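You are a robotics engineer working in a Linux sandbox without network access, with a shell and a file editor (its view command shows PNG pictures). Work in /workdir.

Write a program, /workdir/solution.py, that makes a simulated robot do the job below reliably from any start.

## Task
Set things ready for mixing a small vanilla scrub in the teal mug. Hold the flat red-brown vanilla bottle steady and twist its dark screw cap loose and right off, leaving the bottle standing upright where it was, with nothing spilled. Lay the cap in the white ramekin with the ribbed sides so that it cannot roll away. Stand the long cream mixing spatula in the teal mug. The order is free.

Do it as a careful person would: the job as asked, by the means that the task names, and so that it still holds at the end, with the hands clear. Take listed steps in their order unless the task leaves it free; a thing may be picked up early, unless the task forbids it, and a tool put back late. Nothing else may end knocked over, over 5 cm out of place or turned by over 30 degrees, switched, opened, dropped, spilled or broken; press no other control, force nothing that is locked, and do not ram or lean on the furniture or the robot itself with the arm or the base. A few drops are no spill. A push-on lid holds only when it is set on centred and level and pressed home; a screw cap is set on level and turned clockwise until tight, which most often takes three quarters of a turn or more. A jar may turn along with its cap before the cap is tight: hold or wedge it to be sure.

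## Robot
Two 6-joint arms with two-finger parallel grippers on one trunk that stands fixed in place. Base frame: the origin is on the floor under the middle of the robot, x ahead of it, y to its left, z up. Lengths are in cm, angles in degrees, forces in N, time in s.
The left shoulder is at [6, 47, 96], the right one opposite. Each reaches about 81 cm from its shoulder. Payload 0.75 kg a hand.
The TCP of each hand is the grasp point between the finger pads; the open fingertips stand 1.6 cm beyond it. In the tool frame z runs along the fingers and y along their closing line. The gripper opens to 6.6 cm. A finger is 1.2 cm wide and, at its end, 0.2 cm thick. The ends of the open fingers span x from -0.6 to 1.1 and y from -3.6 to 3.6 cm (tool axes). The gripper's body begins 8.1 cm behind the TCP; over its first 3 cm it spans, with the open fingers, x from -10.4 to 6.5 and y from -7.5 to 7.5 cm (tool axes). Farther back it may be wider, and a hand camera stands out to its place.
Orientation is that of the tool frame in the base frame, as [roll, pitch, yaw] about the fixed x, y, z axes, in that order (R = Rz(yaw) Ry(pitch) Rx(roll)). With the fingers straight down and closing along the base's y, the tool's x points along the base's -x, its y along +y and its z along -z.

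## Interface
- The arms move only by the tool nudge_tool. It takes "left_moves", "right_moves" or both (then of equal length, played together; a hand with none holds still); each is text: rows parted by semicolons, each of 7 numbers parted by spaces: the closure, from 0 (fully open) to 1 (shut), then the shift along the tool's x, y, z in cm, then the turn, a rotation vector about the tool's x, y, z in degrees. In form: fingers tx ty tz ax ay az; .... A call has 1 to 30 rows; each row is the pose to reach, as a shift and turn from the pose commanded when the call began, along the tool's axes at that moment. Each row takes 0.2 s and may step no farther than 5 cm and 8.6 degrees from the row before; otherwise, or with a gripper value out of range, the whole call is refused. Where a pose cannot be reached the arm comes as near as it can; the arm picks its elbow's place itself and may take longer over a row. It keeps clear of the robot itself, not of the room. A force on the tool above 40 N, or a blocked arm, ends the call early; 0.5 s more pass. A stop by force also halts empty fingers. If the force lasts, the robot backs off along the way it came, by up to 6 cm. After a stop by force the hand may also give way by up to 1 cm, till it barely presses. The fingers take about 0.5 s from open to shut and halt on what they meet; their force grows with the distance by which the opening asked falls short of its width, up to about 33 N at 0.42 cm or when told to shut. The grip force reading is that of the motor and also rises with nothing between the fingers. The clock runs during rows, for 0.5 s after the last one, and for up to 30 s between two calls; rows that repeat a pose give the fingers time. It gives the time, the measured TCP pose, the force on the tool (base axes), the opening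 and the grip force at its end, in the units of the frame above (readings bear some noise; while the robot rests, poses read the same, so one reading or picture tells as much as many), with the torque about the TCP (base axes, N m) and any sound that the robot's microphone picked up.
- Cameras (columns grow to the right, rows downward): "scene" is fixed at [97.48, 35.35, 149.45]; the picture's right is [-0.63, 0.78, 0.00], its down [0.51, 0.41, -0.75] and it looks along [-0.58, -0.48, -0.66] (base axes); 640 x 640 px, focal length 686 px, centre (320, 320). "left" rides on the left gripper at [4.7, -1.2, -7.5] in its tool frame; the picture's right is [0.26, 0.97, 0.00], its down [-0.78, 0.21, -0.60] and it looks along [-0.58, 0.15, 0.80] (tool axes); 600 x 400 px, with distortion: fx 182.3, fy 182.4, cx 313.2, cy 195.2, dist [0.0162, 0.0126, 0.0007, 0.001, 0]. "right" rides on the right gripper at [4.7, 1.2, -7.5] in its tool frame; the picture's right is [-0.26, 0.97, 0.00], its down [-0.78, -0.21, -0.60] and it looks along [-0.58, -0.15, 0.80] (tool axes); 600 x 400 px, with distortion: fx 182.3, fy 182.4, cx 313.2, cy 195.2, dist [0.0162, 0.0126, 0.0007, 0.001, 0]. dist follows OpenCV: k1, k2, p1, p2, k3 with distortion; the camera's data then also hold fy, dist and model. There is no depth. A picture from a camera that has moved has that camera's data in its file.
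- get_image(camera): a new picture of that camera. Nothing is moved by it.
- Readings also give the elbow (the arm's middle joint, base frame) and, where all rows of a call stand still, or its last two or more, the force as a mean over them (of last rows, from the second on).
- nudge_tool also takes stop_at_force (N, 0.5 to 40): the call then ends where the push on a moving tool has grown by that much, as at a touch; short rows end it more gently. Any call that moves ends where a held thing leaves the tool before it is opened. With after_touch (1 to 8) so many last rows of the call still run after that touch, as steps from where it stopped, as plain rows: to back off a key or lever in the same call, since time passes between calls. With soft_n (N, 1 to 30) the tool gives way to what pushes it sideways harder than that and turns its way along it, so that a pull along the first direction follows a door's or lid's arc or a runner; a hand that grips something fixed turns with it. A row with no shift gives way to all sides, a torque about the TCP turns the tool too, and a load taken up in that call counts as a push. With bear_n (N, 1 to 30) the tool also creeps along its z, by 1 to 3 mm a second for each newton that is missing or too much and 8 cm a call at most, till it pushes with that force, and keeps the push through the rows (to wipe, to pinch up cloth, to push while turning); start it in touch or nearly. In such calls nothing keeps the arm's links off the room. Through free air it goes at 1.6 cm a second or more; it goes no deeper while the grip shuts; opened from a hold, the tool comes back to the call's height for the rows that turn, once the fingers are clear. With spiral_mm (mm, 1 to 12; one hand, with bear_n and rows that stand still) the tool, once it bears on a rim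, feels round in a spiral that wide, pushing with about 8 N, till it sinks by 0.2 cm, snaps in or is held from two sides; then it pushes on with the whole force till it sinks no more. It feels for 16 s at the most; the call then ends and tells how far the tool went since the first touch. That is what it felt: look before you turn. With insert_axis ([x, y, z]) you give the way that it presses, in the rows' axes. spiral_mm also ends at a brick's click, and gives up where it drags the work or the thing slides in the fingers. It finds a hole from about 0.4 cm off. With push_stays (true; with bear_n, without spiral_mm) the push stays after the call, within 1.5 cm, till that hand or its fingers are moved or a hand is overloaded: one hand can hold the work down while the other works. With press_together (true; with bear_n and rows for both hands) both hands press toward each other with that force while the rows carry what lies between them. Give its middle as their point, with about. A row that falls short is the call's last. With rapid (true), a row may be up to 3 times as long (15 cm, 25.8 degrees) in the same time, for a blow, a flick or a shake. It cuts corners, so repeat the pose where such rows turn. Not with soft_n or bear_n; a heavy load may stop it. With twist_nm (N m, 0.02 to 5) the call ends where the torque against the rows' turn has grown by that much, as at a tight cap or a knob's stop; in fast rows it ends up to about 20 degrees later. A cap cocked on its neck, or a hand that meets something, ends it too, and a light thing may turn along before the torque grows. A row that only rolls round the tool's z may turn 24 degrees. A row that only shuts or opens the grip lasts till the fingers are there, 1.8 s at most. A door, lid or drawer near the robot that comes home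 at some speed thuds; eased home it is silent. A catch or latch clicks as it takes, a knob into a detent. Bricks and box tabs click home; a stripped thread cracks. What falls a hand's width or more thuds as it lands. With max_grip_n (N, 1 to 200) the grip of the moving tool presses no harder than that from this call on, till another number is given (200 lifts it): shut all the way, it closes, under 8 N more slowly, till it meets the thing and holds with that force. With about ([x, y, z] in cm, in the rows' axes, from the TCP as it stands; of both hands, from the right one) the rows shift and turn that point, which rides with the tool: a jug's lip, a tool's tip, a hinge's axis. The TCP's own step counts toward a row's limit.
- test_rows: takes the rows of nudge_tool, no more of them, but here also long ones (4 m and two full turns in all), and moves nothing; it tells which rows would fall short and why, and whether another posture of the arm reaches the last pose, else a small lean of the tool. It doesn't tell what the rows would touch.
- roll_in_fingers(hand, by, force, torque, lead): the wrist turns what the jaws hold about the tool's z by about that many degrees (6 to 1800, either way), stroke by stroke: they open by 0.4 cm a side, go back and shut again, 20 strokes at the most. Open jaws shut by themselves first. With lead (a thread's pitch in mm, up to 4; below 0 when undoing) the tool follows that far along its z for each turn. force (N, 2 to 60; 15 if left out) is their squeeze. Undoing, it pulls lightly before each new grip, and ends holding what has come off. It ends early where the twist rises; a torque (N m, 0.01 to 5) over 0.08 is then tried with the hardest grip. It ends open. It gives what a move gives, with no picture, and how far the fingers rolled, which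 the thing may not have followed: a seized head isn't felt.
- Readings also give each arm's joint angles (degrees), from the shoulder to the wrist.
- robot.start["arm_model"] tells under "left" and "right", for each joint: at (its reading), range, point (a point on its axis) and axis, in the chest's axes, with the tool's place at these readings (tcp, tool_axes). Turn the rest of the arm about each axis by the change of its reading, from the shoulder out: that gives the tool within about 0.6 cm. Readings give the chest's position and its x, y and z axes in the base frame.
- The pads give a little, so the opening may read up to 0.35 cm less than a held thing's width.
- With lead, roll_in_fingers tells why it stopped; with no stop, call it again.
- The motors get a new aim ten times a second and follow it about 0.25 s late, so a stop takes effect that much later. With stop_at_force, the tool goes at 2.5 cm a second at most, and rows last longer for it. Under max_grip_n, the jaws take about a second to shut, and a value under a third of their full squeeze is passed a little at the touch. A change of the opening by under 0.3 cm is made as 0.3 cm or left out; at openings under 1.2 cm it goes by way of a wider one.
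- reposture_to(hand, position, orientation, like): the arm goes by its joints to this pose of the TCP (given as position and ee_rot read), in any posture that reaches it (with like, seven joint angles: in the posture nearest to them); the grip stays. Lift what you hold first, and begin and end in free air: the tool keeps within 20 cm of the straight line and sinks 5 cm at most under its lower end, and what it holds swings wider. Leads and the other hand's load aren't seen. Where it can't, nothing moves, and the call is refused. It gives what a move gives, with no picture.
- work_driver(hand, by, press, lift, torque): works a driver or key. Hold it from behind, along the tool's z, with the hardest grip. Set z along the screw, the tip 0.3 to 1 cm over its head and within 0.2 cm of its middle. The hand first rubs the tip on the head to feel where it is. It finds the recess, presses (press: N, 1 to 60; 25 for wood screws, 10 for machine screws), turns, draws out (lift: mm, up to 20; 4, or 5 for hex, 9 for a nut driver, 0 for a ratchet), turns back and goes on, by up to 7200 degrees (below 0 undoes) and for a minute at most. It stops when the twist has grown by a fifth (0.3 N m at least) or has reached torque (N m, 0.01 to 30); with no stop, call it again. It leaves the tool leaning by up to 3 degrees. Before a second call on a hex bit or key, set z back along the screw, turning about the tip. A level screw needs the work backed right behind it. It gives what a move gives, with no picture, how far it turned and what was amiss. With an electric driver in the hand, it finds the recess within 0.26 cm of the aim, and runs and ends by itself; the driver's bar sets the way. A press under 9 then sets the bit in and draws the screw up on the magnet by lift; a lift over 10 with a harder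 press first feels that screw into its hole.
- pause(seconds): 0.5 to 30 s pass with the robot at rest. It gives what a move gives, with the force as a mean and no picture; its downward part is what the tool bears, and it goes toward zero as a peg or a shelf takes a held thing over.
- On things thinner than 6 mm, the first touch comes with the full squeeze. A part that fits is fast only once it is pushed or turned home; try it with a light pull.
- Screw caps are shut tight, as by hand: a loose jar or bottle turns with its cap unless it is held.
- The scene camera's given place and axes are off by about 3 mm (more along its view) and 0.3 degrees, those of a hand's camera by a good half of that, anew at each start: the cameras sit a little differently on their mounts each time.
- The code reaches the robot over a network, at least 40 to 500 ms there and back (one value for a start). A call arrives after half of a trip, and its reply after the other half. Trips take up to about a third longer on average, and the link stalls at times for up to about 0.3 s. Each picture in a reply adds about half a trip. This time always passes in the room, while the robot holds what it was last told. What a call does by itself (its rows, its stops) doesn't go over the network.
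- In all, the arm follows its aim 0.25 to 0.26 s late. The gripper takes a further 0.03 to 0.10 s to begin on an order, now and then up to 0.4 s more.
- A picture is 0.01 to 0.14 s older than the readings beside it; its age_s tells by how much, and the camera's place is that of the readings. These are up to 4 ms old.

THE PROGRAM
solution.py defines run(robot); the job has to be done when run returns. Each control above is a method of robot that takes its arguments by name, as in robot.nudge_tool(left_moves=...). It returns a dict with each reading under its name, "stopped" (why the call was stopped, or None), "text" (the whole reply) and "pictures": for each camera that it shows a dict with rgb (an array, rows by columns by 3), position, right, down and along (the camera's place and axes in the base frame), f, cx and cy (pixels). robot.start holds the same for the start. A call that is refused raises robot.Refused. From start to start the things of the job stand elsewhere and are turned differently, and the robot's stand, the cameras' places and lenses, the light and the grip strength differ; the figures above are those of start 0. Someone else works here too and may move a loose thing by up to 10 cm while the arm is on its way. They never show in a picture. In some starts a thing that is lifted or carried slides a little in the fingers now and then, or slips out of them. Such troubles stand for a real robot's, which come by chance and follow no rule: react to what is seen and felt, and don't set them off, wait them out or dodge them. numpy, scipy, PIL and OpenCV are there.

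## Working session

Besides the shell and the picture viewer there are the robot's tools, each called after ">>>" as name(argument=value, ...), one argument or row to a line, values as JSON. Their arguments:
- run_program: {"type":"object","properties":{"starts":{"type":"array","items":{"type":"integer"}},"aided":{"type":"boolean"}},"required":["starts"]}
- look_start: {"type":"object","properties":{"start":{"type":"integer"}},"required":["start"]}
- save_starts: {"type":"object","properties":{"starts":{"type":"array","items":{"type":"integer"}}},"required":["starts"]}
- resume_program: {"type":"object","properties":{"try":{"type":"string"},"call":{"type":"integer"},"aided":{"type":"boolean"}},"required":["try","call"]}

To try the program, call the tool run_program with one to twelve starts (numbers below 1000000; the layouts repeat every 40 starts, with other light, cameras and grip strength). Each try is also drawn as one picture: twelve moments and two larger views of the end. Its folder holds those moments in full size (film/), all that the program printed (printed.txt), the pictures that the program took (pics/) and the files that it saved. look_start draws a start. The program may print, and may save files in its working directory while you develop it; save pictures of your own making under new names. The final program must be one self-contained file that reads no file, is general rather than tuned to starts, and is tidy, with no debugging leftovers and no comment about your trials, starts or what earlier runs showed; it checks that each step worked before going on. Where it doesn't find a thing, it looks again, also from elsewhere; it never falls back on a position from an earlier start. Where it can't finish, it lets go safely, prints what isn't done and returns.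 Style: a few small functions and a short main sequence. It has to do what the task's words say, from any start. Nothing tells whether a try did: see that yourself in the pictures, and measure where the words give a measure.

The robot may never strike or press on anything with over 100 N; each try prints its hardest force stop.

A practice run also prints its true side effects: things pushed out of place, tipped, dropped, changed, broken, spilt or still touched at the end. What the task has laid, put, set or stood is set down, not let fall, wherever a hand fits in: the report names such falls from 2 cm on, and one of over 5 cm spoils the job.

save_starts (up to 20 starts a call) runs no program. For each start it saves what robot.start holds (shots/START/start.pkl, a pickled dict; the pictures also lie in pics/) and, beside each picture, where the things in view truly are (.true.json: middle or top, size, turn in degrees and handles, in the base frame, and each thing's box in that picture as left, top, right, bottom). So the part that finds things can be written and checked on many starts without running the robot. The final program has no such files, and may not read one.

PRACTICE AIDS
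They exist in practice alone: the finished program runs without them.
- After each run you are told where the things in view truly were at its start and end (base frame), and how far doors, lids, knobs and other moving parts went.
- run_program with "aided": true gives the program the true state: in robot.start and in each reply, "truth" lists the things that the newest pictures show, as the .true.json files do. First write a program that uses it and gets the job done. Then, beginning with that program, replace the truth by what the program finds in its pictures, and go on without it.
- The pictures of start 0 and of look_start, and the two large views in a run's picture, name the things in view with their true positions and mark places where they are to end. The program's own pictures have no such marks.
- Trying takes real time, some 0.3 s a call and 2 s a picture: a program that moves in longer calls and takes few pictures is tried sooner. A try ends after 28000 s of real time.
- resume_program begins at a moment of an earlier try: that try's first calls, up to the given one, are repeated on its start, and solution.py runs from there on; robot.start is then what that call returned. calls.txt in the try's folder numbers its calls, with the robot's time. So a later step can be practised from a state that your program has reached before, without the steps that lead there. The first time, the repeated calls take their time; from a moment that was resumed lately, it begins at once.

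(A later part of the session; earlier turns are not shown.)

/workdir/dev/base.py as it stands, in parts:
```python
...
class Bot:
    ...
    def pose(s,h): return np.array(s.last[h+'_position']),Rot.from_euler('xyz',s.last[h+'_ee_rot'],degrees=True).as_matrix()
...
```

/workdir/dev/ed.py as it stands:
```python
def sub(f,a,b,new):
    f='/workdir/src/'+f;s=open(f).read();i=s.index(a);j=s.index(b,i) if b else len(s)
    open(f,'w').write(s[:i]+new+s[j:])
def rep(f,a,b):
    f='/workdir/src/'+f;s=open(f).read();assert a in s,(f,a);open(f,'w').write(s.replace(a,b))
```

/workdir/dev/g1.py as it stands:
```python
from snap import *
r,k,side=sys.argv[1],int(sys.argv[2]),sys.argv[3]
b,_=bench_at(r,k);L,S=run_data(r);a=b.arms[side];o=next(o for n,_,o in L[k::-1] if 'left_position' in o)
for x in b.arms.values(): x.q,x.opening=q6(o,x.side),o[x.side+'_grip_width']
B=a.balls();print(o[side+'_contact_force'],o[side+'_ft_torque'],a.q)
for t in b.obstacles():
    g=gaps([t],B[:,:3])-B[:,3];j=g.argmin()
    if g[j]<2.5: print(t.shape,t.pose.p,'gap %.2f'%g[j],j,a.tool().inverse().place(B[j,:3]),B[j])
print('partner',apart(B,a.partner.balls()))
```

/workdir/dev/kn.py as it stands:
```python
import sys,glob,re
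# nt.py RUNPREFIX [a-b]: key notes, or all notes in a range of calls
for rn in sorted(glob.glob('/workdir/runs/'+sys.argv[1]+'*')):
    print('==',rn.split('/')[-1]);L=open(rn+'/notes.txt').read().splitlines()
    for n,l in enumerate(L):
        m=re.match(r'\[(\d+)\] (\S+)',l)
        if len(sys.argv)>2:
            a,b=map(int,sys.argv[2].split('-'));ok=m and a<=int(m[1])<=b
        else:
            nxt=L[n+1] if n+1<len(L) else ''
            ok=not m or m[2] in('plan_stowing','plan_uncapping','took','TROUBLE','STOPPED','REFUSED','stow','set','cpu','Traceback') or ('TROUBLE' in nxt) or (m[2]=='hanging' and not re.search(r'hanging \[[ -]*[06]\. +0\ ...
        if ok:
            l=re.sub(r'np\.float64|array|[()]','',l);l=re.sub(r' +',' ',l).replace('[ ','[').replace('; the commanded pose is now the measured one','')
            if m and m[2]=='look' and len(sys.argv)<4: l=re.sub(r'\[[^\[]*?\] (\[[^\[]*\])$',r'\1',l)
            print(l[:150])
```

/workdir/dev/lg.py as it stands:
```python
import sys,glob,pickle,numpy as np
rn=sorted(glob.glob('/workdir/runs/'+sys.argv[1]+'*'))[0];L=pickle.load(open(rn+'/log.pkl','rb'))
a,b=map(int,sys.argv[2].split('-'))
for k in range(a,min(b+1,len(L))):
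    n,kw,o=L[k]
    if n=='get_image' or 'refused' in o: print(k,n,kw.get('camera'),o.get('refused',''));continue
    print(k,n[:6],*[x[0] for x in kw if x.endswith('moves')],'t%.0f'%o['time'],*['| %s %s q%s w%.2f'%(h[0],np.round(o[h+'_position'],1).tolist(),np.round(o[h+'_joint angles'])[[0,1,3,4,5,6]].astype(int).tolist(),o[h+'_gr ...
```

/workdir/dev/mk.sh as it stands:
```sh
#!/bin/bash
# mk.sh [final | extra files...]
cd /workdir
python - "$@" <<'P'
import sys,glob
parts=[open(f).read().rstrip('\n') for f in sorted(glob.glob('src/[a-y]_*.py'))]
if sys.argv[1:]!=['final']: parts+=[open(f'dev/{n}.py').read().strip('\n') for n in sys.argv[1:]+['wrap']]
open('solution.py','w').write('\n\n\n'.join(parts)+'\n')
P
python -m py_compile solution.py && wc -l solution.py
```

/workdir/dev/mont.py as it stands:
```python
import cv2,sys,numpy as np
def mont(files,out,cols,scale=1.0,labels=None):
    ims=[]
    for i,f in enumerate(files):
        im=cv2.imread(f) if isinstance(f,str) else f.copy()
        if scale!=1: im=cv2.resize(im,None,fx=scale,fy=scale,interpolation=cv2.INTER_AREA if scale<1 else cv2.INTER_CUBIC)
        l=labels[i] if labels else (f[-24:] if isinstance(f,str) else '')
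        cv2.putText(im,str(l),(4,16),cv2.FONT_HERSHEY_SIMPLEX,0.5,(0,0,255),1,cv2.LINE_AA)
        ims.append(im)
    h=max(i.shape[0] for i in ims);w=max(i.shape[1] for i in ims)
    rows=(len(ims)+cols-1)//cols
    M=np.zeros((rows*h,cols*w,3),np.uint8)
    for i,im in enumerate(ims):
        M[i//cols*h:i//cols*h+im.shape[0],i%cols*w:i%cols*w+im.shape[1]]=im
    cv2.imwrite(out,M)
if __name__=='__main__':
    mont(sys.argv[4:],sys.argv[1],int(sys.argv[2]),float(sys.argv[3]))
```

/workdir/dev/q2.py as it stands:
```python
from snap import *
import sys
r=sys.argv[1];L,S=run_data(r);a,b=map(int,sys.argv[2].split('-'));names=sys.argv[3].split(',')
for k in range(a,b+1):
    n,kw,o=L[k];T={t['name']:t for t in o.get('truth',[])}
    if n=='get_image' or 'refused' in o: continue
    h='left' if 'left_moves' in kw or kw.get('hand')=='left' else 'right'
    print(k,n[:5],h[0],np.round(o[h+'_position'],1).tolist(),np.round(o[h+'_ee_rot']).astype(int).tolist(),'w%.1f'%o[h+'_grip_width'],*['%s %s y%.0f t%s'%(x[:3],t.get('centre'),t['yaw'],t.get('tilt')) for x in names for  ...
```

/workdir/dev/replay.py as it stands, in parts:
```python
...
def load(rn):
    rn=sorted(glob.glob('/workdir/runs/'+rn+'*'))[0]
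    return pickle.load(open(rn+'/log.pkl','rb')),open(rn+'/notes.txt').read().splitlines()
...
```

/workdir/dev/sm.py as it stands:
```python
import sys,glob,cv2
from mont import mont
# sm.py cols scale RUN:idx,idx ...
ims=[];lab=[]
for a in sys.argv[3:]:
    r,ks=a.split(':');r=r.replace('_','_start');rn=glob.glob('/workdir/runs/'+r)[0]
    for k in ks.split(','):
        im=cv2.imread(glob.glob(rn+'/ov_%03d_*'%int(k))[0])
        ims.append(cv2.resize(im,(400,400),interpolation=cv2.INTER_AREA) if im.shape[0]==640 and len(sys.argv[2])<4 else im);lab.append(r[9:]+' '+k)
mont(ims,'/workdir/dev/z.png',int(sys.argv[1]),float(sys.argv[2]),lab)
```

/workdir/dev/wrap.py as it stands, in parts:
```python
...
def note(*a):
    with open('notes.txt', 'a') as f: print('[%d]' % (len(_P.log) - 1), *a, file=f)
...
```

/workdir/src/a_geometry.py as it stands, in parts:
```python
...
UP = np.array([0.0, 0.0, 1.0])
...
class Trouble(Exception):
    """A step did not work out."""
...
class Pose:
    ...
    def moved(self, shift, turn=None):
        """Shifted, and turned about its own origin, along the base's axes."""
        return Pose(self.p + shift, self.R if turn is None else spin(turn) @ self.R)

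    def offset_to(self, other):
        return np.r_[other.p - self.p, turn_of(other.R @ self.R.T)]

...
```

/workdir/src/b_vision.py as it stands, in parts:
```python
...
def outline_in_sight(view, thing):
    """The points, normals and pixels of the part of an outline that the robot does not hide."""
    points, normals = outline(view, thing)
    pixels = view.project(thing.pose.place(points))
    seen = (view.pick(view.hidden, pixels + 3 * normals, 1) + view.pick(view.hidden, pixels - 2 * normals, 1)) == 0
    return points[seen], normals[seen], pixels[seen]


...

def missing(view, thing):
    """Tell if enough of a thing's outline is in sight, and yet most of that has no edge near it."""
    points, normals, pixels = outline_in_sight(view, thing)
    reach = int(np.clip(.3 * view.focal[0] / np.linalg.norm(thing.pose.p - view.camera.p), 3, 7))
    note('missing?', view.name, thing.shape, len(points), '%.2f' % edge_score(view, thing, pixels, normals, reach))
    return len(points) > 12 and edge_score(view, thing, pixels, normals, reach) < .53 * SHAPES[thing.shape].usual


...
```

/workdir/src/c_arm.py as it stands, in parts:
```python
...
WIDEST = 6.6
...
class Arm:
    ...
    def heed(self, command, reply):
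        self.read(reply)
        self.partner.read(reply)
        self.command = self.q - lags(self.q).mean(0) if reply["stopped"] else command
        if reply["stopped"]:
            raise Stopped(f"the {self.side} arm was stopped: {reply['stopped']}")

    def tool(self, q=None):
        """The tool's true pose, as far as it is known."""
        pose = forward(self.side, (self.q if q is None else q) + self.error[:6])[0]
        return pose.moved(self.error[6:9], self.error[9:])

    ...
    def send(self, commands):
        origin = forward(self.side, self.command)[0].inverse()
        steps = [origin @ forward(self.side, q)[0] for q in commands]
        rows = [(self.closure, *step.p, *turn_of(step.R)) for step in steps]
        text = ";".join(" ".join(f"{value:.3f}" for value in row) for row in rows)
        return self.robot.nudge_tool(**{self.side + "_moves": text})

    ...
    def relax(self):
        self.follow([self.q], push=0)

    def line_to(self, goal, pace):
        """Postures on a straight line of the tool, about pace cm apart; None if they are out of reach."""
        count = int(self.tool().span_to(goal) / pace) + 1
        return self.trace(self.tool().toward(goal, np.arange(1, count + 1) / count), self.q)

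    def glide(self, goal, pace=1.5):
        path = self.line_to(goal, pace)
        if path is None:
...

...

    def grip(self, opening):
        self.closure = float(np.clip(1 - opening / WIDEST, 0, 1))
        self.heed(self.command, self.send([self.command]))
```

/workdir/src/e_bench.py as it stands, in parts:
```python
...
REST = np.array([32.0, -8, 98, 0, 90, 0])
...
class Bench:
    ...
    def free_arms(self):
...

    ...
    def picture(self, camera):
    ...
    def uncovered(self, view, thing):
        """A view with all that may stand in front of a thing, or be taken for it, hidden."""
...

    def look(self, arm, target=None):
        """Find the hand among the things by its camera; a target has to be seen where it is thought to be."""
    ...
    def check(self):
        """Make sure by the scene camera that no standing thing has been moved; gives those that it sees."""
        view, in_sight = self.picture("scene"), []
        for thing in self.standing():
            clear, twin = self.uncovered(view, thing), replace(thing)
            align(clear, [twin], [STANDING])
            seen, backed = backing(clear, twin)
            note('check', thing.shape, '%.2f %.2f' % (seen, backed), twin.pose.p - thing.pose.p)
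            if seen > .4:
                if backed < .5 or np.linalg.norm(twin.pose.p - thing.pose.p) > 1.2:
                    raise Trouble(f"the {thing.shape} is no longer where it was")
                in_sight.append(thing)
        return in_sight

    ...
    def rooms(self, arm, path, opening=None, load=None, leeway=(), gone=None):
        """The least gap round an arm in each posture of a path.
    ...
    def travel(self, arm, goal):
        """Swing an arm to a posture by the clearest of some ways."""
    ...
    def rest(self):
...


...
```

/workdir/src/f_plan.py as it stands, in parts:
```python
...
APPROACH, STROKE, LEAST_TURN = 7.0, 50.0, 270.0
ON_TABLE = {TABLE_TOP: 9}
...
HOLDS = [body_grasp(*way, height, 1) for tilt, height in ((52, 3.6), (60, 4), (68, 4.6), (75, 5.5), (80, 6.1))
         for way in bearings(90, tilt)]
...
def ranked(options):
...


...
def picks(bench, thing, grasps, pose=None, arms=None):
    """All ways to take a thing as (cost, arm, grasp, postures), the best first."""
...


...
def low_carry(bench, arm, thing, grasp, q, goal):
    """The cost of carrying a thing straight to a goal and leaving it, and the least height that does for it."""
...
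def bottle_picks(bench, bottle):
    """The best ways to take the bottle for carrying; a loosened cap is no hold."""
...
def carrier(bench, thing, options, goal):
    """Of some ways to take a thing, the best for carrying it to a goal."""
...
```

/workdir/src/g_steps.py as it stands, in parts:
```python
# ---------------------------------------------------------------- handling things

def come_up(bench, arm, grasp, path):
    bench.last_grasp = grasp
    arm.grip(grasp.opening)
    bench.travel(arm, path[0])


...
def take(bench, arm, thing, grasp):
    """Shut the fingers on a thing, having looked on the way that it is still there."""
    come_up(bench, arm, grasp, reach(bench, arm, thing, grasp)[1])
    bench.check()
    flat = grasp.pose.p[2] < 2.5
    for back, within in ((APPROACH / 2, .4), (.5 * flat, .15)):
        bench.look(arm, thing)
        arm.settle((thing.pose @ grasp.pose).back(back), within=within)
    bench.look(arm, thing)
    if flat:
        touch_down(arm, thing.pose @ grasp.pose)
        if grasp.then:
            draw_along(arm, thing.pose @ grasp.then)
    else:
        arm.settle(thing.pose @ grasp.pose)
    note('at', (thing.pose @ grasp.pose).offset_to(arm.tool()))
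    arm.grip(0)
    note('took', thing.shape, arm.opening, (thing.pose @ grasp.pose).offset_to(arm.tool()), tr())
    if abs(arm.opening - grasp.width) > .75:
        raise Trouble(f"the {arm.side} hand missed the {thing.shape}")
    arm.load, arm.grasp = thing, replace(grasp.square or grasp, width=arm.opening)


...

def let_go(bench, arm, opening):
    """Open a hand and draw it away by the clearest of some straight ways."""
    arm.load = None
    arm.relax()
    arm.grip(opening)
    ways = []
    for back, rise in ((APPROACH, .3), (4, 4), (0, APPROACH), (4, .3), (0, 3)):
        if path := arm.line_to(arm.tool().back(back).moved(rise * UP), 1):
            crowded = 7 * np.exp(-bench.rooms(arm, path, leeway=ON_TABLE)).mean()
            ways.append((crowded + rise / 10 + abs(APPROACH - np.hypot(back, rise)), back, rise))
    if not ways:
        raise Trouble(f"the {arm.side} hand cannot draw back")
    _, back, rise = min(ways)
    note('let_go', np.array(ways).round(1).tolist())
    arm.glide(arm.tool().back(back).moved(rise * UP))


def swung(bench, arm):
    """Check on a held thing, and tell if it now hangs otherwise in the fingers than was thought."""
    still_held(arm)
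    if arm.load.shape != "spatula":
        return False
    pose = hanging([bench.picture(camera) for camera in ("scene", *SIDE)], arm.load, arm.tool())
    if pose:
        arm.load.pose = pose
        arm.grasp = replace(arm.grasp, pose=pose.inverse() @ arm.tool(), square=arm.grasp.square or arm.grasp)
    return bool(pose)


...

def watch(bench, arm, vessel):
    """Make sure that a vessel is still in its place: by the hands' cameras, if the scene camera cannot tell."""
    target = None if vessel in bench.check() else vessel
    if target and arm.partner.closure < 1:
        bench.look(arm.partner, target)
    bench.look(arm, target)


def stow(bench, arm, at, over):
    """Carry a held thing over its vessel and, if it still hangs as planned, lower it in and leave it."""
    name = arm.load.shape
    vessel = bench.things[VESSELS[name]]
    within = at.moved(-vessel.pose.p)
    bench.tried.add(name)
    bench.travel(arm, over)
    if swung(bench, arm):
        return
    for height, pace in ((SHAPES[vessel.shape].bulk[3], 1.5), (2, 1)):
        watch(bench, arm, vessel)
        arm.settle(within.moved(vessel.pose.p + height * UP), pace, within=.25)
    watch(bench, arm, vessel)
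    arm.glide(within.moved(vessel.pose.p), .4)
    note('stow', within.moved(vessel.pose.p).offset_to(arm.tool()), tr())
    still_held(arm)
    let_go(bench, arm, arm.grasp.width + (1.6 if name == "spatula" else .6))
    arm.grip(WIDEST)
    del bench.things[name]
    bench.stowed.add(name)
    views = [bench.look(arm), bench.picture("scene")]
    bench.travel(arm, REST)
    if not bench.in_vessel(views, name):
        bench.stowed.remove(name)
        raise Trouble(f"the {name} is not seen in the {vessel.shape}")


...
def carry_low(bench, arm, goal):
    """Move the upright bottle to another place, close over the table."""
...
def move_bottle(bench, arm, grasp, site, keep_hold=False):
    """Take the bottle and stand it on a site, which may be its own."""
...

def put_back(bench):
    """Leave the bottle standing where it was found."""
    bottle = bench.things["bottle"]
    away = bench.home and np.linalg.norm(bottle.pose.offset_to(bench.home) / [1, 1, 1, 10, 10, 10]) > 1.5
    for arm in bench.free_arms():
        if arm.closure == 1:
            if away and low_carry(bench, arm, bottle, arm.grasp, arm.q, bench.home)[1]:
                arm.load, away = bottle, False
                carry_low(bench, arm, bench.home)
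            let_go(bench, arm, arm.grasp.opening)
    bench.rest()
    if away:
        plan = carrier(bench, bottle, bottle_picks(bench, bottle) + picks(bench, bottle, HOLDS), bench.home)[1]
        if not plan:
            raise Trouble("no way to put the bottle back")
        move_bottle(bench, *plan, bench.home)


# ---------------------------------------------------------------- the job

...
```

```bash
cd /workdir/dev; python kn.py 026_start53; python kn.py 026_start55; python kn.py 026_start59; python kn.py 026_start54
```

```text
== 026_start53
[29] plan_uncapping 63.5 'right', 4.6, 68.0, [0., 0., 0.], True
[44] took capped 4.56 [-0.1 -0.04 -0.21 -0.12 0.41 -0.16] ext [43.7, -2.7, 81.1] -63.0 cap [43.7, -2.7, 85.8] -63.0 pat [46.2, 8.1, 76.2] 142.0
[119] stow [-0. 0.15 -0.05 0.13 0.16 -0.28] ext [43.9, -2.7, 81.1] -64.0 cap [32.9, 5.7, 78.6] 148.0 pat [46.2, 8.1, 76.2] 142.0
[127] plan_stowing 24.6 spatula 'left', -3.0, 20.0, None, None
[134] missing? left spatula 68 0.05
[134] TROUBLE the spatula is no longer where it was
[166] plan_stowing 22.2 spatula 'left', -3.0, 20.0, None, None
[177] took spatula 1.14 [0.33 0.09 -0.05 0.25 -0.33 0.44] ext [43.9, -2.7, 81.1] -64.0 cap [33.0, 4.3, 77.5] 145.0 pat [54.6, 8.4, 76.3] 143.0
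[195] missing? left mug 48 0.20
[195] TROUBLE the mug is no longer where it was
[231] missing? left mug 53 0.26
[231] TROUBLE the mug is no longer where it was
[268] stow [-0.04 -0.08 -0.19 0.42 0.15 -0.09] ext [43.9, -2.7, 81.1] -64.0 cap [33.0, 4.3, 77.5] 145.0 pat [57.2, -7.1, 84.8] 120.0
[278] cpu 35
== 026_start55
[29] plan_uncapping 70.0 'right', 4.6, 80.0, [0., 0., 0.], True
[43] took capped 4.56 [-0.02 0.09 0.24 0.18 -0.19 0.15] ext [52.1, 3.4, 81.2] -31.0 cap [52.1, 3.4, 85.9] -31.0 pat [51.1, 13.2, 76.2] -51.0
[103] stow [-0.04 -0.04 0.23 -0.28 -0.19 -0.08] ext [52.4, 3.5, 81.1] -31.0 cap [37.7, 12.0, 78.9] 105.0 pat [51.1, 13.2, 76.2] -51.0
[117] plan_stowing 51.4 spatula 'left', -4.0, 0.0, None, [-12., -16., 0.]
[131] took spatula 1.14 [0.22 -0.21 0.2 -0.5 -0.65 -0.18] ext [52.4, 3.4, 81.1] -31.0 cap [37.3, 11.6, 77.5] 119.0 pat [51.1, 13.1, 76.3] -51.0
[135] put_in inf 43.6 [40. -3. 76.]
[140] set [0.1 -0.11 0.16 -0.51 -0.31 -0.04] 1.14 ext [52.4, 3.4, 81.1] -31.0 cap [37.3, 11.6, 77.5] 119.0 pat [39.3, -2.7, 76.3] -51.0
[146] plan_stowing 2.2 spatula 'right', -4.0, 0.0, None, None
[157] STOPPED nudge_tool stopped in row 1 right hand: the force on the tool passed its limit at 44 N the readings are from after the stop
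[157] TROUBLE the right arm was stopped: stopped in row 1 right hand: the force on the tool passed its limit at 44 N the readings are from after the s
[189] plan_stowing 2.9 spatula 'right', -4.0, 0.0, None, None
[201] took spatula 1.14 [0.14 0.12 0.27 0.34 -0.31 0.09] ext [52.4, 3.4, 81.1] -31.0 cap [37.3, 11.6, 77.5] 119.0 pat [39.2, -2.7, 76.3] -50.0
[219] stow [-0.07 -0.05 0.1 -0.11 -0.06 -0.08] ext [52.4, 3.4, 81.1] -31.0 cap [37.3, 11.6, 77.5] 119.0 pat [57.9, -13.2, 85.4] -100.0
[229] cpu 41
== 026_start59
[29] plan_uncapping 153.5 'left', 4.6, 25.0, [-4., 0., -0.], False
[41] took capped 4.55 [0.05 -0.1 -0.05 0.11 -0.12 -0.34] ext [56.2, 10.6, 81.1] 61.0 cap [56.2, 10.6, 85.8] 61.0 pat [44.9, 21.0, 76.2] 98.0
[47] set [0.1 -0.2 -0.08 -0.39 -0.31 -0.11] 4.55 ext [52.7, 10.7, 81.1] 59.0 cap [52.6, 10.8, 85.8] 59.0 pat [44.9, 21.0, 76.2] 98.0
[54] plan_uncapping 59.6 'right', 2.5, 75.0, [0., 0., 0.], True
[69] took capped 2.48 [0.26 -0.08 0.17 -0.16 -0.28 -0.64] ext [52.9, 10.7, 81.2] 59.0 cap [52.9, 10.7, 85.8] 59.0 pat [44.9, 21.0, 76.2] 98.0
[126] swing right [0.1 -1.4 0.3 0.8 0. -0.9]
[126] TROUBLE no way to put the bottle back
[152] stow [-0.06 0.12 -0.06 0.4 -0.04 -0.32] ext [52.7, 11.2, 81.1] 60.0 cap [34.0, 9.7, 78.2] -66.0 pat [44.9, 21.0, 76.2] 98.0
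[172] took bottle 4.55 [0.06 0.06 0.08 -0.02 -0.04 -0.06] ext [52.7, 11.2, 81.1] 61.0 cap [34.5, 9.7, 77.5] -55.0 pat [44.9, 21.0, 76.2] 98.0
[178] set [0.17 -0.19 0.09 -0.24 -0.38 -0.23] 4.55 ext [56.3, 10.6, 81.1] 60.0 cap [34.5, 9.7, 77.5] -55.0 pat [44.9, 21.0, 76.2] 98.0
[185] plan_stowing 16.8 spatula 'left', -7.0, 0.0, None, None
[196] took spatula 1.29 [-0.39 -0.26 -0.15 -0.19 0.15 -0.53] ext [56.4, 10.6, 81.1] 60.0 cap [34.5, 9.7, 77.5] -55.0 pat [44.8, 20.9, 76.3] 96.0
[218] stow [0.04 0.03 -0.07 0.27 0.12 0.01] ext [56.4, 10.6, 81.1] 60.0 cap [34.5, 9.7, 77.5] -55.0 pat [57.1, -11.7, 85.8] -37.0
[228] cpu 50
== 026_start54
[29] plan_uncapping 19.1 'right', 2.5, 60.0, [0., 0., 0.], True
[40] took capped 2.44 [0.09 0.17 -0.04 -0.01 0.1 -1.05] ext [42.1, 4.4, 81.2] -104.0 cap [42.1, 4.3, 85.8] -104.0 pat [51.0, 10.1, 76.2] 119.0
[101] stow [0.02 0.09 0.06 0.17 -0.17 -0.02] ext [42.1, 4.7, 81.1] -104.0 cap [33.0, 12.7, 78.5] 63.0 pat [51.0, 10.1, 76.2] 119.0
[115] plan_stowing 67.3 spatula 'left', -0.0, 30.0, None, [-4., -1., -30.]
[122] missing? left spatula 41 0.06
[122] TROUBLE the spatula is no longer where it was
[154] plan_stowing 66.6 spatula 'left', -2.0, 30.0, None, [-5., -1., -59.]
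[165] took spatula 1.04 [0.16 -0.07 0. 0.04 -0.21 0.05] ext [42.1, 4.7, 81.1] -104.0 cap [32.5, 12.0, 77.5] 69.0 pat [55.9, 5.9, 76.2] 119.0
[169] put_in inf 56.2 [52. 5. 76.28]
[174] set [0.21 0.01 0.15 -0.17 -0.23 0.43] 1.04 ext [42.1, 4.7, 81.1] -104.0 pat [51.5, 5.1, 76.6] 59.0
[181] plan_stowing 11.2 spatula 'right', -8.0, 30.0, None, None
[195] took spatula 1.29 [0.31 0.07 -0.62 0.33 -0.31 -0.01] ext [42.1, 4.7, 81.1] -104.0 cap [32.5, 12.0, 77.5] 69.0 pat [51.8, 5.0, 76.3] 61.0
[215] stow [-0.04 -0.04 -0.11 -0.35 0.08 -0.1 ] ext [42.1, 4.7, 81.1] -104.0 cap [32.5, 12.0, 77.5] 69.0 pat [55.8, -13.4, 85.3] 18.0
[225] cpu 68
```

```bash
cd /workdir/dev; python kn.py 026_start53 185-198; python kn.py 026_start53 222-232; python kn.py 026_start53 255-268;python kn.py 026_start55 150-160; python lg.py 026_start55 152-160 right; python sm.py 3 1 026_53:195,231,194,230
```

```text
== 026_start53
[186] hanging [0. 0.] 0.00 [940. 4431. 255.] [940. 4431. 255.]
[187] check mug 0.53 1.56 [0.02 0.08 0. ]
[187] check bottle 0.12 0.67 [-0.39 -0.21 0. ]
[187] check ramekin 0.49 1.04 [0.05 0.05 0. ]
[188] look left [-0.55 -0.41 0.09 2.03 1.32 -5.39 0.37 0.68 -0.24 -0.36 0.45 -0.37] None
[190] check mug 0.51 1.57 [0.02 0.07 0. ]
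[190] check bottle 0.14 0.88 [0.1 0.02 0. ]
[190] check ramekin 0.44 1.06 [0.04 0.05 0. ]
[191] look left [-0.55 -0.41 0.09 2.03 1.32 -5.39 0.37 0.68 -0.24 -0.36 0.45 -0.37] None
[193] check mug 0.16 1.64 [-0.07 0.08 0. ]
[193] check bottle 0.32 1.02 [0.11 0.17 0. ]
[193] check ramekin 0.00 0.00 [0. 0. 0.]
[194] look right [55.98 -4.74 76. ]
[194] missing? right mug 18 0.98
[195] look left [55.98 -4.7 76. ]
[195] missing? left mug 48 0.20
[195] TROUBLE the mug is no longer where it was
== 026_start53
[222] hanging [0. 0.] 0.00 [935. 5131. 247.] [935. 5131. 247.]
[223] check mug 0.59 1.49 [-0.02 0. 0. ]
[223] check bottle 0.20 0.86 [-0.18 -0.1 0. ]
[223] check ramekin 0.49 1.04 [0.01 -0. 0. ]
[224] look left [-0.55 -0.41 0.09 2.03 1.32 -5.39 0.37 0.68 -0.24 -0.36 0.45 -0.37] None
[226] check mug 0.50 1.58 [-0.03 0.01 0. ]
[226] check bottle 0.14 0.88 [0.04 -0.01 0. ]
[226] check ramekin 0.44 1.07 [0.01 -0. 0. ]
[227] look left [-0.55 -0.41 0.09 2.03 1.32 -5.39 0.37 0.68 -0.24 -0.36 0.45 -0.37] None
[229] check mug 0.14 1.68 [-0.12 0.01 0. ]
[229] check bottle 0.33 1.02 [0.08 0.13 0. ]
[229] check ramekin 0.00 0.00 [0. 0. 0.]
[230] look right [56. -4.69 76. ]
[230] missing? right mug 18 0.98
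[231] look left [55.99 -4.82 76. ]
[231] missing? left mug 53 0.26
[231] TROUBLE the mug is no longer where it was
== 026_start53
[255] swing left [0.04 0.03 -0.33 -0.27 0.14 0.22]
[258] hanging [0. 0.] 0.00 [913. 4804. 288.] [913. 4804. 288.]
[259] check mug 0.59 1.46 [-0.01 0.04 0. ]
[259] check bottle 0.20 0.88 [-0.23 -0.13 0. ]
[259] check ramekin 0.51 1.03 [0.03 0.01 0. ]
[260] look left [-0.55 -0.41 0.09 2.03 1.32 -5.39 0.37 0.68 -0.24 -0.36 0.45 -0.37] None
[262] check mug 0.50 1.57 [-0.02 0.03 0. ]
[262] check bottle 0.12 0.84 [0.01 -0.05 0. ]
[262] check ramekin 0.44 1.04 [0.01 0.01 0. ]
[263] look left [-0.55 -0.41 0.09 2.03 1.32 -5.39 0.37 0.68 -0.24 -0.36 0.45 -0.37] None
[265] check mug 0.16 1.68 [-0.1 0.04 0. ]
[265] check bottle 0.32 1.05 [0.04 0.1 0. ]
[265] check ramekin 0.00 0.00 [0. 0. 0.]
[266] look right [55.99 -4.74 76. ]
[266] missing? right mug 16 0.97
[267] look left [55.97 -4.83 76. ]
[267] missing? left mug 53 0.31
[268] stow [-0.04 -0.08 -0.19 0.42 0.15 -0.09] ext [43.9, -2.7, 81.1] -64.0 cap [33.0, 4.3, 77.5] 145.0 pat [57.2, -7.1, 84.8] 120.0
== 026_start55
[150] check mug 1.00 1.22 [-0.01 0.1 0. ]
[150] check bottle 1.00 0.90 [0.05 0.01 0. ]
[150] check ramekin 1.00 1.06 [0.13 -0.04 0. ]
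[150] check spatula 0.99 1.06 [-0.2 0.39 0. ]
[151] look right [39.98 -3.3 76. ]
[151] missing? right spatula 68 0.99
[153] look right [39.91 -3.25 76. ]
[153] missing? right spatula 67 0.99
[155] look right [39.88 -3.25 76. ]
[155] missing? right spatula 67 0.98
[156] touch 0.6 0.15624147739410432 [-2.3, -6.2, 15.7]
[156] at [-0.02 0.01 0.16 0.21 -0.07 -0.06]
[157] STOPPED nudge_tool stopped in row 1 right hand: the force on the tool passed its limit at 44 N the readings are from after the stop
[157] TROUBLE the right arm was stopped: stopped in row 1 right hand: the force on the tool passed its limit at 44 N the readings are from after the s
[160] let_go [[0.7, 7.0, 0.3], [2.3, 4.0, 4.0], [1.4, 0.0, 7.0], [4.1, 4.0, 0.3], [5.9, 0.0, 3.0]]
152 nudge_ r t282 | r [37.1, 0.2, 81.1] q[57, 53, 52, 0, 74, 109] w3.57 
153 get_image right 
154 nudge_ r t284 | r [37.0, 0.3, 78.0] q[57, 56, 54, 0, 70, 109] w3.57 
155 get_image right 
156 nudge_ r t287 | r [37.0, 0.3, 77.5] q[57, 56, 54, 0, 70, 109] w3.65 
157 nudge_ r t288 | r [36.7, 0.2, 77.5] q[57, 56, 54, 0, 70, 109] w2.17 stopped in row 1 (right hand): the force on the tool passed its limit at 44 N (the readings are from after the stop); the commanded pose is now the measured one
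158 nudge_ l t289 | r [36.7, 0.2, 77.5] q[57, 56, 54, 0, 70, 109] w1.25 
159 nudge_ r t290 | r [36.7, 0.2, 77.5] q[57, 56, 54, 0, 70, 109] w1.18 
160 nudge_ r t292 | r [36.7, 0.2, 77.5] q[57, 56, 54, 0, 70, 109] w3.57 
```

View /workdir/dev/z.png

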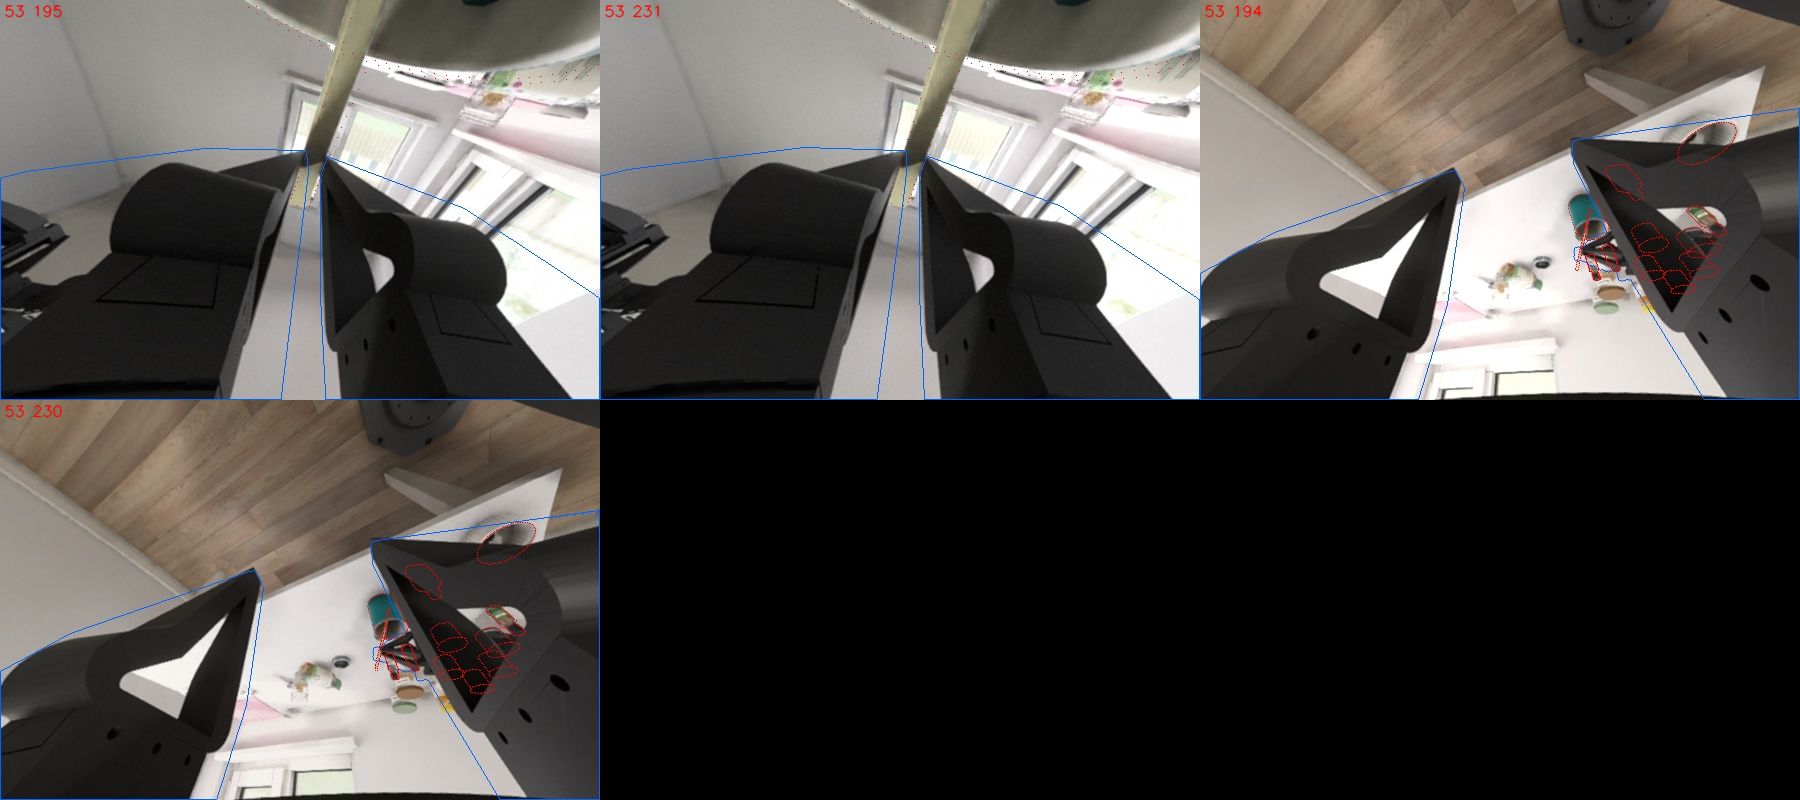

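```bash
cd /workdir/dev; cat > /tmp/e.py <<'E'
import sys;sys.path.insert(0,'/workdir/dev')
from ed import *
sub('g_steps.py','def watch(','def stow(','''def watch(bench, arm, vessel):
    """Make sure that a vessel is still in its place, by the first camera that has it in sight."""
    seen = vessel in bench.check()
    if not seen and arm.partner.closure < 1:
        seen = in_sight(bench.uncovered(bench.look(arm.partner, vessel), vessel), vessel)
    bench.look(arm, None if seen else vessel)


''')
rep('g_steps.py','''    watch(bench, arm, vessel)
    arm.glide(within''','''    bench.check()
    bench.look(arm)
    arm.glide(within''')
rep('b_vision.py','''def missing(view, thing):
''','''def in_sight(view, thing):
    return len(outline_in_sight(view, thing)[0]) > 12


def missing(view, thing):
''')
rep('b_vision.py','return len(points) > 12 and edge_score','return in_sight(view, thing) and edge_score')
rep('e_bench.py','view, in_sight = self.picture("scene"), []','view, confirmed = self.picture("scene"), []')
rep('e_bench.py','''                in_sight.append(thing)
        return in_sight''','''                confirmed.append(thing)
        return confirmed''')
sub('c_arm.py','    def grip(',None,'''    def grip(self, opening):
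        """Open or shut the fingers; a stop by force halts them, so they get a second go."""
        self.closure = float(np.clip(1 - opening / WIDEST, 0, 1))
        try:
            self.heed(self.command, self.send([self.command]))
        except Stopped:
            self.heed(self.command, self.send([self.command]))
''')
sub('g_steps.py','def put_back(','# ---------------------------------------------------------------- the job','''def out_of_place(bench):
    offset = bench.things["bottle"].pose.offset_to(bench.home) if bench.home else np.zeros(6)
    return np.linalg.norm(offset / [1, 1, 1, 10, 10, 10]) > 1.5


def release_bottle(bench):
    """Let the holding hand go of the bottle: where the bottle was found, if that hand gets there."""
    bottle = bench.things["bottle"]
    for arm in bench.free_arms():
        if arm.closure == 1:
            if out_of_place(bench) and low_carry(bench, arm, bottle, arm.grasp, arm.q, bench.home)[1]:
                arm.load = bottle
                carry_low(bench, arm, bench.home)
            let_go(bench, arm, arm.grasp.opening)
    bench.rest()


def put_back(bench):
    """Leave the bottle standing where it was found."""
    bottle = bench.things["bottle"]
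    release_bottle(bench)
    if out_of_place(bench):
        plan = carrier(bench, bottle, bottle_picks(bench, bottle) + picks(bench, bottle, HOLDS), bench.home)[1]
        if not plan:
            raise Trouble("no way to put the bottle back")
        move_bottle(bench, *plan, bench.home)


''')
rep('g_steps.py','''        bench.travel(arm, REST)
        put_back(bench)
''','''        bench.travel(arm, REST)
        release_bottle(bench)
''')
E
python /tmp/e.py; cat > near.py <<'E'
import sys,glob,pickle,numpy as np
for p in sys.argv[1:]:
  for rn in sorted(glob.glob('/workdir/runs/'+p+'*')):
    L=pickle.load(open(rn+'/log.pkl','rb'));first={};out={};F=(0,0)
    for k,(n,kw,o) in enumerate(L):
        for t in o.get('truth',[]):
            if not t.get('centre') or t['name'] in('lid','gift jar lid','small gift jar','mixing spatula'): continue
            nm=t['name'];f=first.setdefault(nm,t);d=np.linalg.norm(np.subtract(t['centre'],f['centre']));ti=abs((t.get('tilt') or 0)-(f.get('tilt') or 0))
            e=out.setdefault(nm,[0,0,0,0])
            if d>e[0]+.05: e[:2]=d,k
            if ti>e[2]: e[2:]=ti,k
    s=[]
    for nm,(d,k,ti,j) in out.items():
        if nm=='vanilla cap': continue
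        if 'vanilla' in nm: d=0
        if d>.15 or ti>2: s.append('%s d%.1f@%d t%d@%d'%(nm,d,k,ti,j))
    cap=[t for n,kw,o in L for t in o.get('truth',[]) if t['name']=='vanilla cap']
    print(rn[-11:],'cap tilt',cap[-1].get('tilt') if cap else None,'; '.join(s))
E
python near.py 023 024 025 026
```

```text
023_start43 cap tilt 0 mug d12.0@140 t89@140
023_start52 cap tilt 0 ramekin d0.7@268 t0@0
023_start65 cap tilt 0 
023_start69 cap tilt 0 ramekin d0.5@237 t0@0
023_start72 cap tilt 0 
023_start79 cap tilt 0 ramekin d0.6@209 t0@0
024_start43 cap tilt 0 ramekin d0.2@102 t0@0
024_start49 cap tilt 0 
024_start62 cap tilt 0 
024_start64 cap tilt 0 
024_start75 cap tilt 0 ramekin d1.0@183 t0@0
024_start76 cap tilt 19 
025_start41 cap tilt 0 
025_start47 cap tilt 90 ramekin d2.4@52 t30@60
025_start48 cap tilt 0 
025_start50 cap tilt 0 
025_start51 cap tilt 0 vanilla extract bottle d0.0@89 t4@67
025_start76 cap tilt 180 
026_start53 cap tilt 0 
026_start54 cap tilt 0 
026_start55 cap tilt 0 
026_start56 cap tilt 0 ramekin d0.3@119 t0@0
026_start57 cap tilt 0 
026_start58 cap tilt 0 vanilla extract bottle d0.0@73 t3@93
026_start59 cap tilt 0 mug d0.9@221 t8@221
026_start60 cap tilt 0 
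026_start61 cap tilt 0 
```

```bash
cd /workdir/dev; python q2.py 026_59 217-225 'mug,spatula'; python kn.py 026_start59 217-224;  python g1.py 026_59 218 left; python g1.py 026_59 221 left; python q2.py 024_75 175-186 'vanilla cap,ramekin' | sed 's/ram None y[-0-9]* tNone//'; python q2.py 026_56 112-122 'vanilla cap,ramekin'| sed 's/ram None y[-0-9]* tNone//'; python q2.py 023_52 262-270 'vanilla cap,ramekin'| sed 's/ram None y[-0-9]* tNone//'
```

```text
218 nudge l [55.1, -9.8, 92.7] [-4, 80, -44] w1.3 mug [59.6, -11.6, 80.7] y21 t0 spa [57.1, -11.7, 85.8] y-37 t100
219 nudge l [55.1, -9.8, 92.5] [-5, 80, -45] w1.3 mug [59.6, -11.6, 80.7] y21 t0 spa [57.0, -11.7, 85.6] y-37 t100
220 nudge l [55.1, -9.9, 92.4] [-5, 80, -45] w2.9 mug [59.6, -11.6, 80.7] y21 t0 spa [56.6, -10.7, 83.8] y-45 t126
221 nudge l [49.8, -5.5, 91.6] [-4, 80, -44] w2.9 mug [59.2, -11.0, 81.2] y20 t8 spa [55.5, -9.7, 84.5] y-41 t137
222 nudge l [49.7, -5.6, 91.7] [-5, 80, -45] w6.6 mug [59.6, -11.7, 80.7] y20 t0 spa [56.7, -10.7, 83.9] y-47 t126
225 nudge l [47.5, 5.6, 118.2] [-165, 77, 150] w6.6 mug [59.6, -11.7, 80.7] y20 t0 spa [56.7, -10.7, 83.9] y-47 t126
== 026_start59
[217] look left [-0.16 0.15 0.02 -0.08 0.48 -0.53 0.27 -0.09 0.05 0.19 -0.1 -0.37] None
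[218] stow [0.04 0.03 -0.07 0.27 0.12 0.01] ext [56.4, 10.6, 81.1] 60.0 cap [34.5, 9.7, 77.5] -55.0 pat [57.1, -11.7, 85.8] -37.0
[220] let_go [[1.0, 7.0, 0.3], [3.6, 4.0, 4.0], [3.1, 0.0, 7.0], [4.5, 4.0, 0.3], [9.2, 0.0, 3.0]]
[223] look left [-0.17 0.12 0.05 -0.05 0.39 -0.55 0.26 -0.06 0.11 0.31 -0.01 -0.36] None
[-14.2, 18.2, 9.1] [0.2, 0.33, -0.07] [ 52.5  64.2  55.   19.4 -41.5 -16.4]
partner 24.564152766259493
[12.1, -15.9, -10.9] [0.2, 0.3, -0.03] [ 54.3  53.6  80.5  17.3 -55.9 -11.8]
partner 25.91720232255828
177 nudge r [36.2, 16.7, 82.4] [177, 37, -122] w2.2 van [36.6, 15.9, 81.1] y113 t14  ram [35.8, 15.1, 78.3] y-163 t0
180 nudge r [36.0, 16.7, 80.1] [177, 37, -123] w2.2 van [36.3, 15.9, 78.9] y112 t15  ram [35.8, 15.1, 78.3] y-163 t0
181 nudge r [35.9, 16.7, 80.1] [177, 37, -123] w2.2 van [36.3, 15.9, 78.9] y112 t14  ram [35.8, 15.1, 78.3] y-163 t0
182 nudge r [35.9, 16.7, 80.0] [177, 37, -123] w2.8 van [36.4, 16.0, 77.5] y111 t0  ram [35.7, 15.1, 78.3] y-163 t0
183 nudge r [33.9, 12.9, 84.6] [177, 36, -123] w2.8 van [35.9, 15.2, 77.5] y112 t0  ram [35.3, 14.2, 78.3] y-163 t0
184 nudge r [33.8, 12.9, 84.7] [177, 36, -123] w6.6 van [35.9, 15.2, 77.5] y112 t0  ram [35.3, 14.2, 78.3] y-163 t0
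114 nudge l [33.2, 9.8, 80.4] [178, 3, 178] w2.2 van [33.3, 10.3, 79.9] y57 t35  ram [33.2, 9.8, 78.3] y71 t0
117 nudge l [33.1, 9.9, 78.6] [178, 3, 177] w2.2 van [33.2, 10.4, 78.1] y57 t34  ram [33.2, 9.8, 78.3] y71 t0
118 nudge l [33.1, 9.9, 78.6] [178, 3, 178] w2.2 van [33.2, 10.4, 78.1] y57 t34  ram [33.2, 9.8, 78.3] y71 t0
119 nudge l [33.1, 9.9, 78.6] [178, 3, 177] w2.8 van [32.6, 10.6, 77.5] y49 t0  ram [33.1, 10.1, 78.3] y70 t0
120 nudge l [33.1, 10.0, 85.9] [178, 4, 178] w2.8 van [32.6, 10.6, 77.5] y49 t0  ram [33.1, 10.1, 78.3] y70 t0
121 nudge l [33.1, 10.0, 85.9] [178, 3, 178] w6.6 van [32.6, 10.6, 77.5] y49 t0  ram [33.1, 10.1, 78.3] y70 t0
263 nudge l [46.0, -9.2, 81.2] [-178, -35, -63] w2.2 van [46.6, -9.1, 80.4] y-45 t34 ram [45.5, -8.1, 78.3] y-66 t0
266 nudge l [45.8, -9.4, 79.4] [-177, -35, -64] w2.2 van [46.4, -9.3, 78.6] y-46 t34  ram [45.5, -8.1, 78.3] y-66 t0
267 nudge l [45.7, -9.5, 79.3] [-177, -35, -64] w2.8 van [46.8, -10.3, 77.5] y-53 t0  ram [45.5, -8.0, 78.3] y-67 t0
268 nudge l [43.7, -6.0, 84.3] [-177, -34, -64] w2.8 van [46.3, -9.9, 77.5] y-53 t0  ram [45.2, -7.5, 78.3] y-67 t0
269 nudge l [43.7, -6.0, 84.4] [-177, -34, -64] w6.6 van [46.3, -9.9, 77.5] y-53 t0  ram [45.2, -7.5, 78.3] y-67 t0
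```

```bash
cd /workdir/dev; cat > /tmp/e.py <<'E'
import sys;sys.path.insert(0,'/workdir/dev')
from ed import *
sub('g_steps.py','def let_go(','def swung(','''def let_go(bench, arm, opening, retreats=BACKWARD):
    """Open a hand and draw it away on a straight line: the first clear one of some (back, up) steps."""
    arm.load = None
    arm.relax()
    arm.grip(opening)
    ways = []
    for rank, (back, rise) in enumerate(retreats):
        goal = arm.tool().back(back).moved(rise * UP)
        if path := arm.line_to(goal, 1):
            ways.append((.8 * rank + 7 * np.exp(-bench.rooms(arm, path, leeway=ON_TABLE)).mean(), goal))
    if not ways:
        raise Trouble(f"the {arm.side} hand cannot draw back")
    note('let_go', np.array([w[0] for w in ways]))
    arm.glide(ranked(ways)[0][1])


''')
rep('g_steps.py','''# ---------------------------------------------------------------- handling things

''','''# ---------------------------------------------------------------- handling things

BACKWARD = ((APPROACH, .3), (0, APPROACH), (4, 4), (4, .3), (0, 3))
UPWARD = ((3.5, 6), (0, APPROACH), (4, 4), (APPROACH, .3), (0, 3))


''')
rep('g_steps.py','(1.6 if name == "spatula" else .6))','(1.6 if name == "spatula" else .6), UPWARD)')
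E
python /tmp/e.py; cd ..; bash dev/mk.sh
```

```text
1741 solution.py
```

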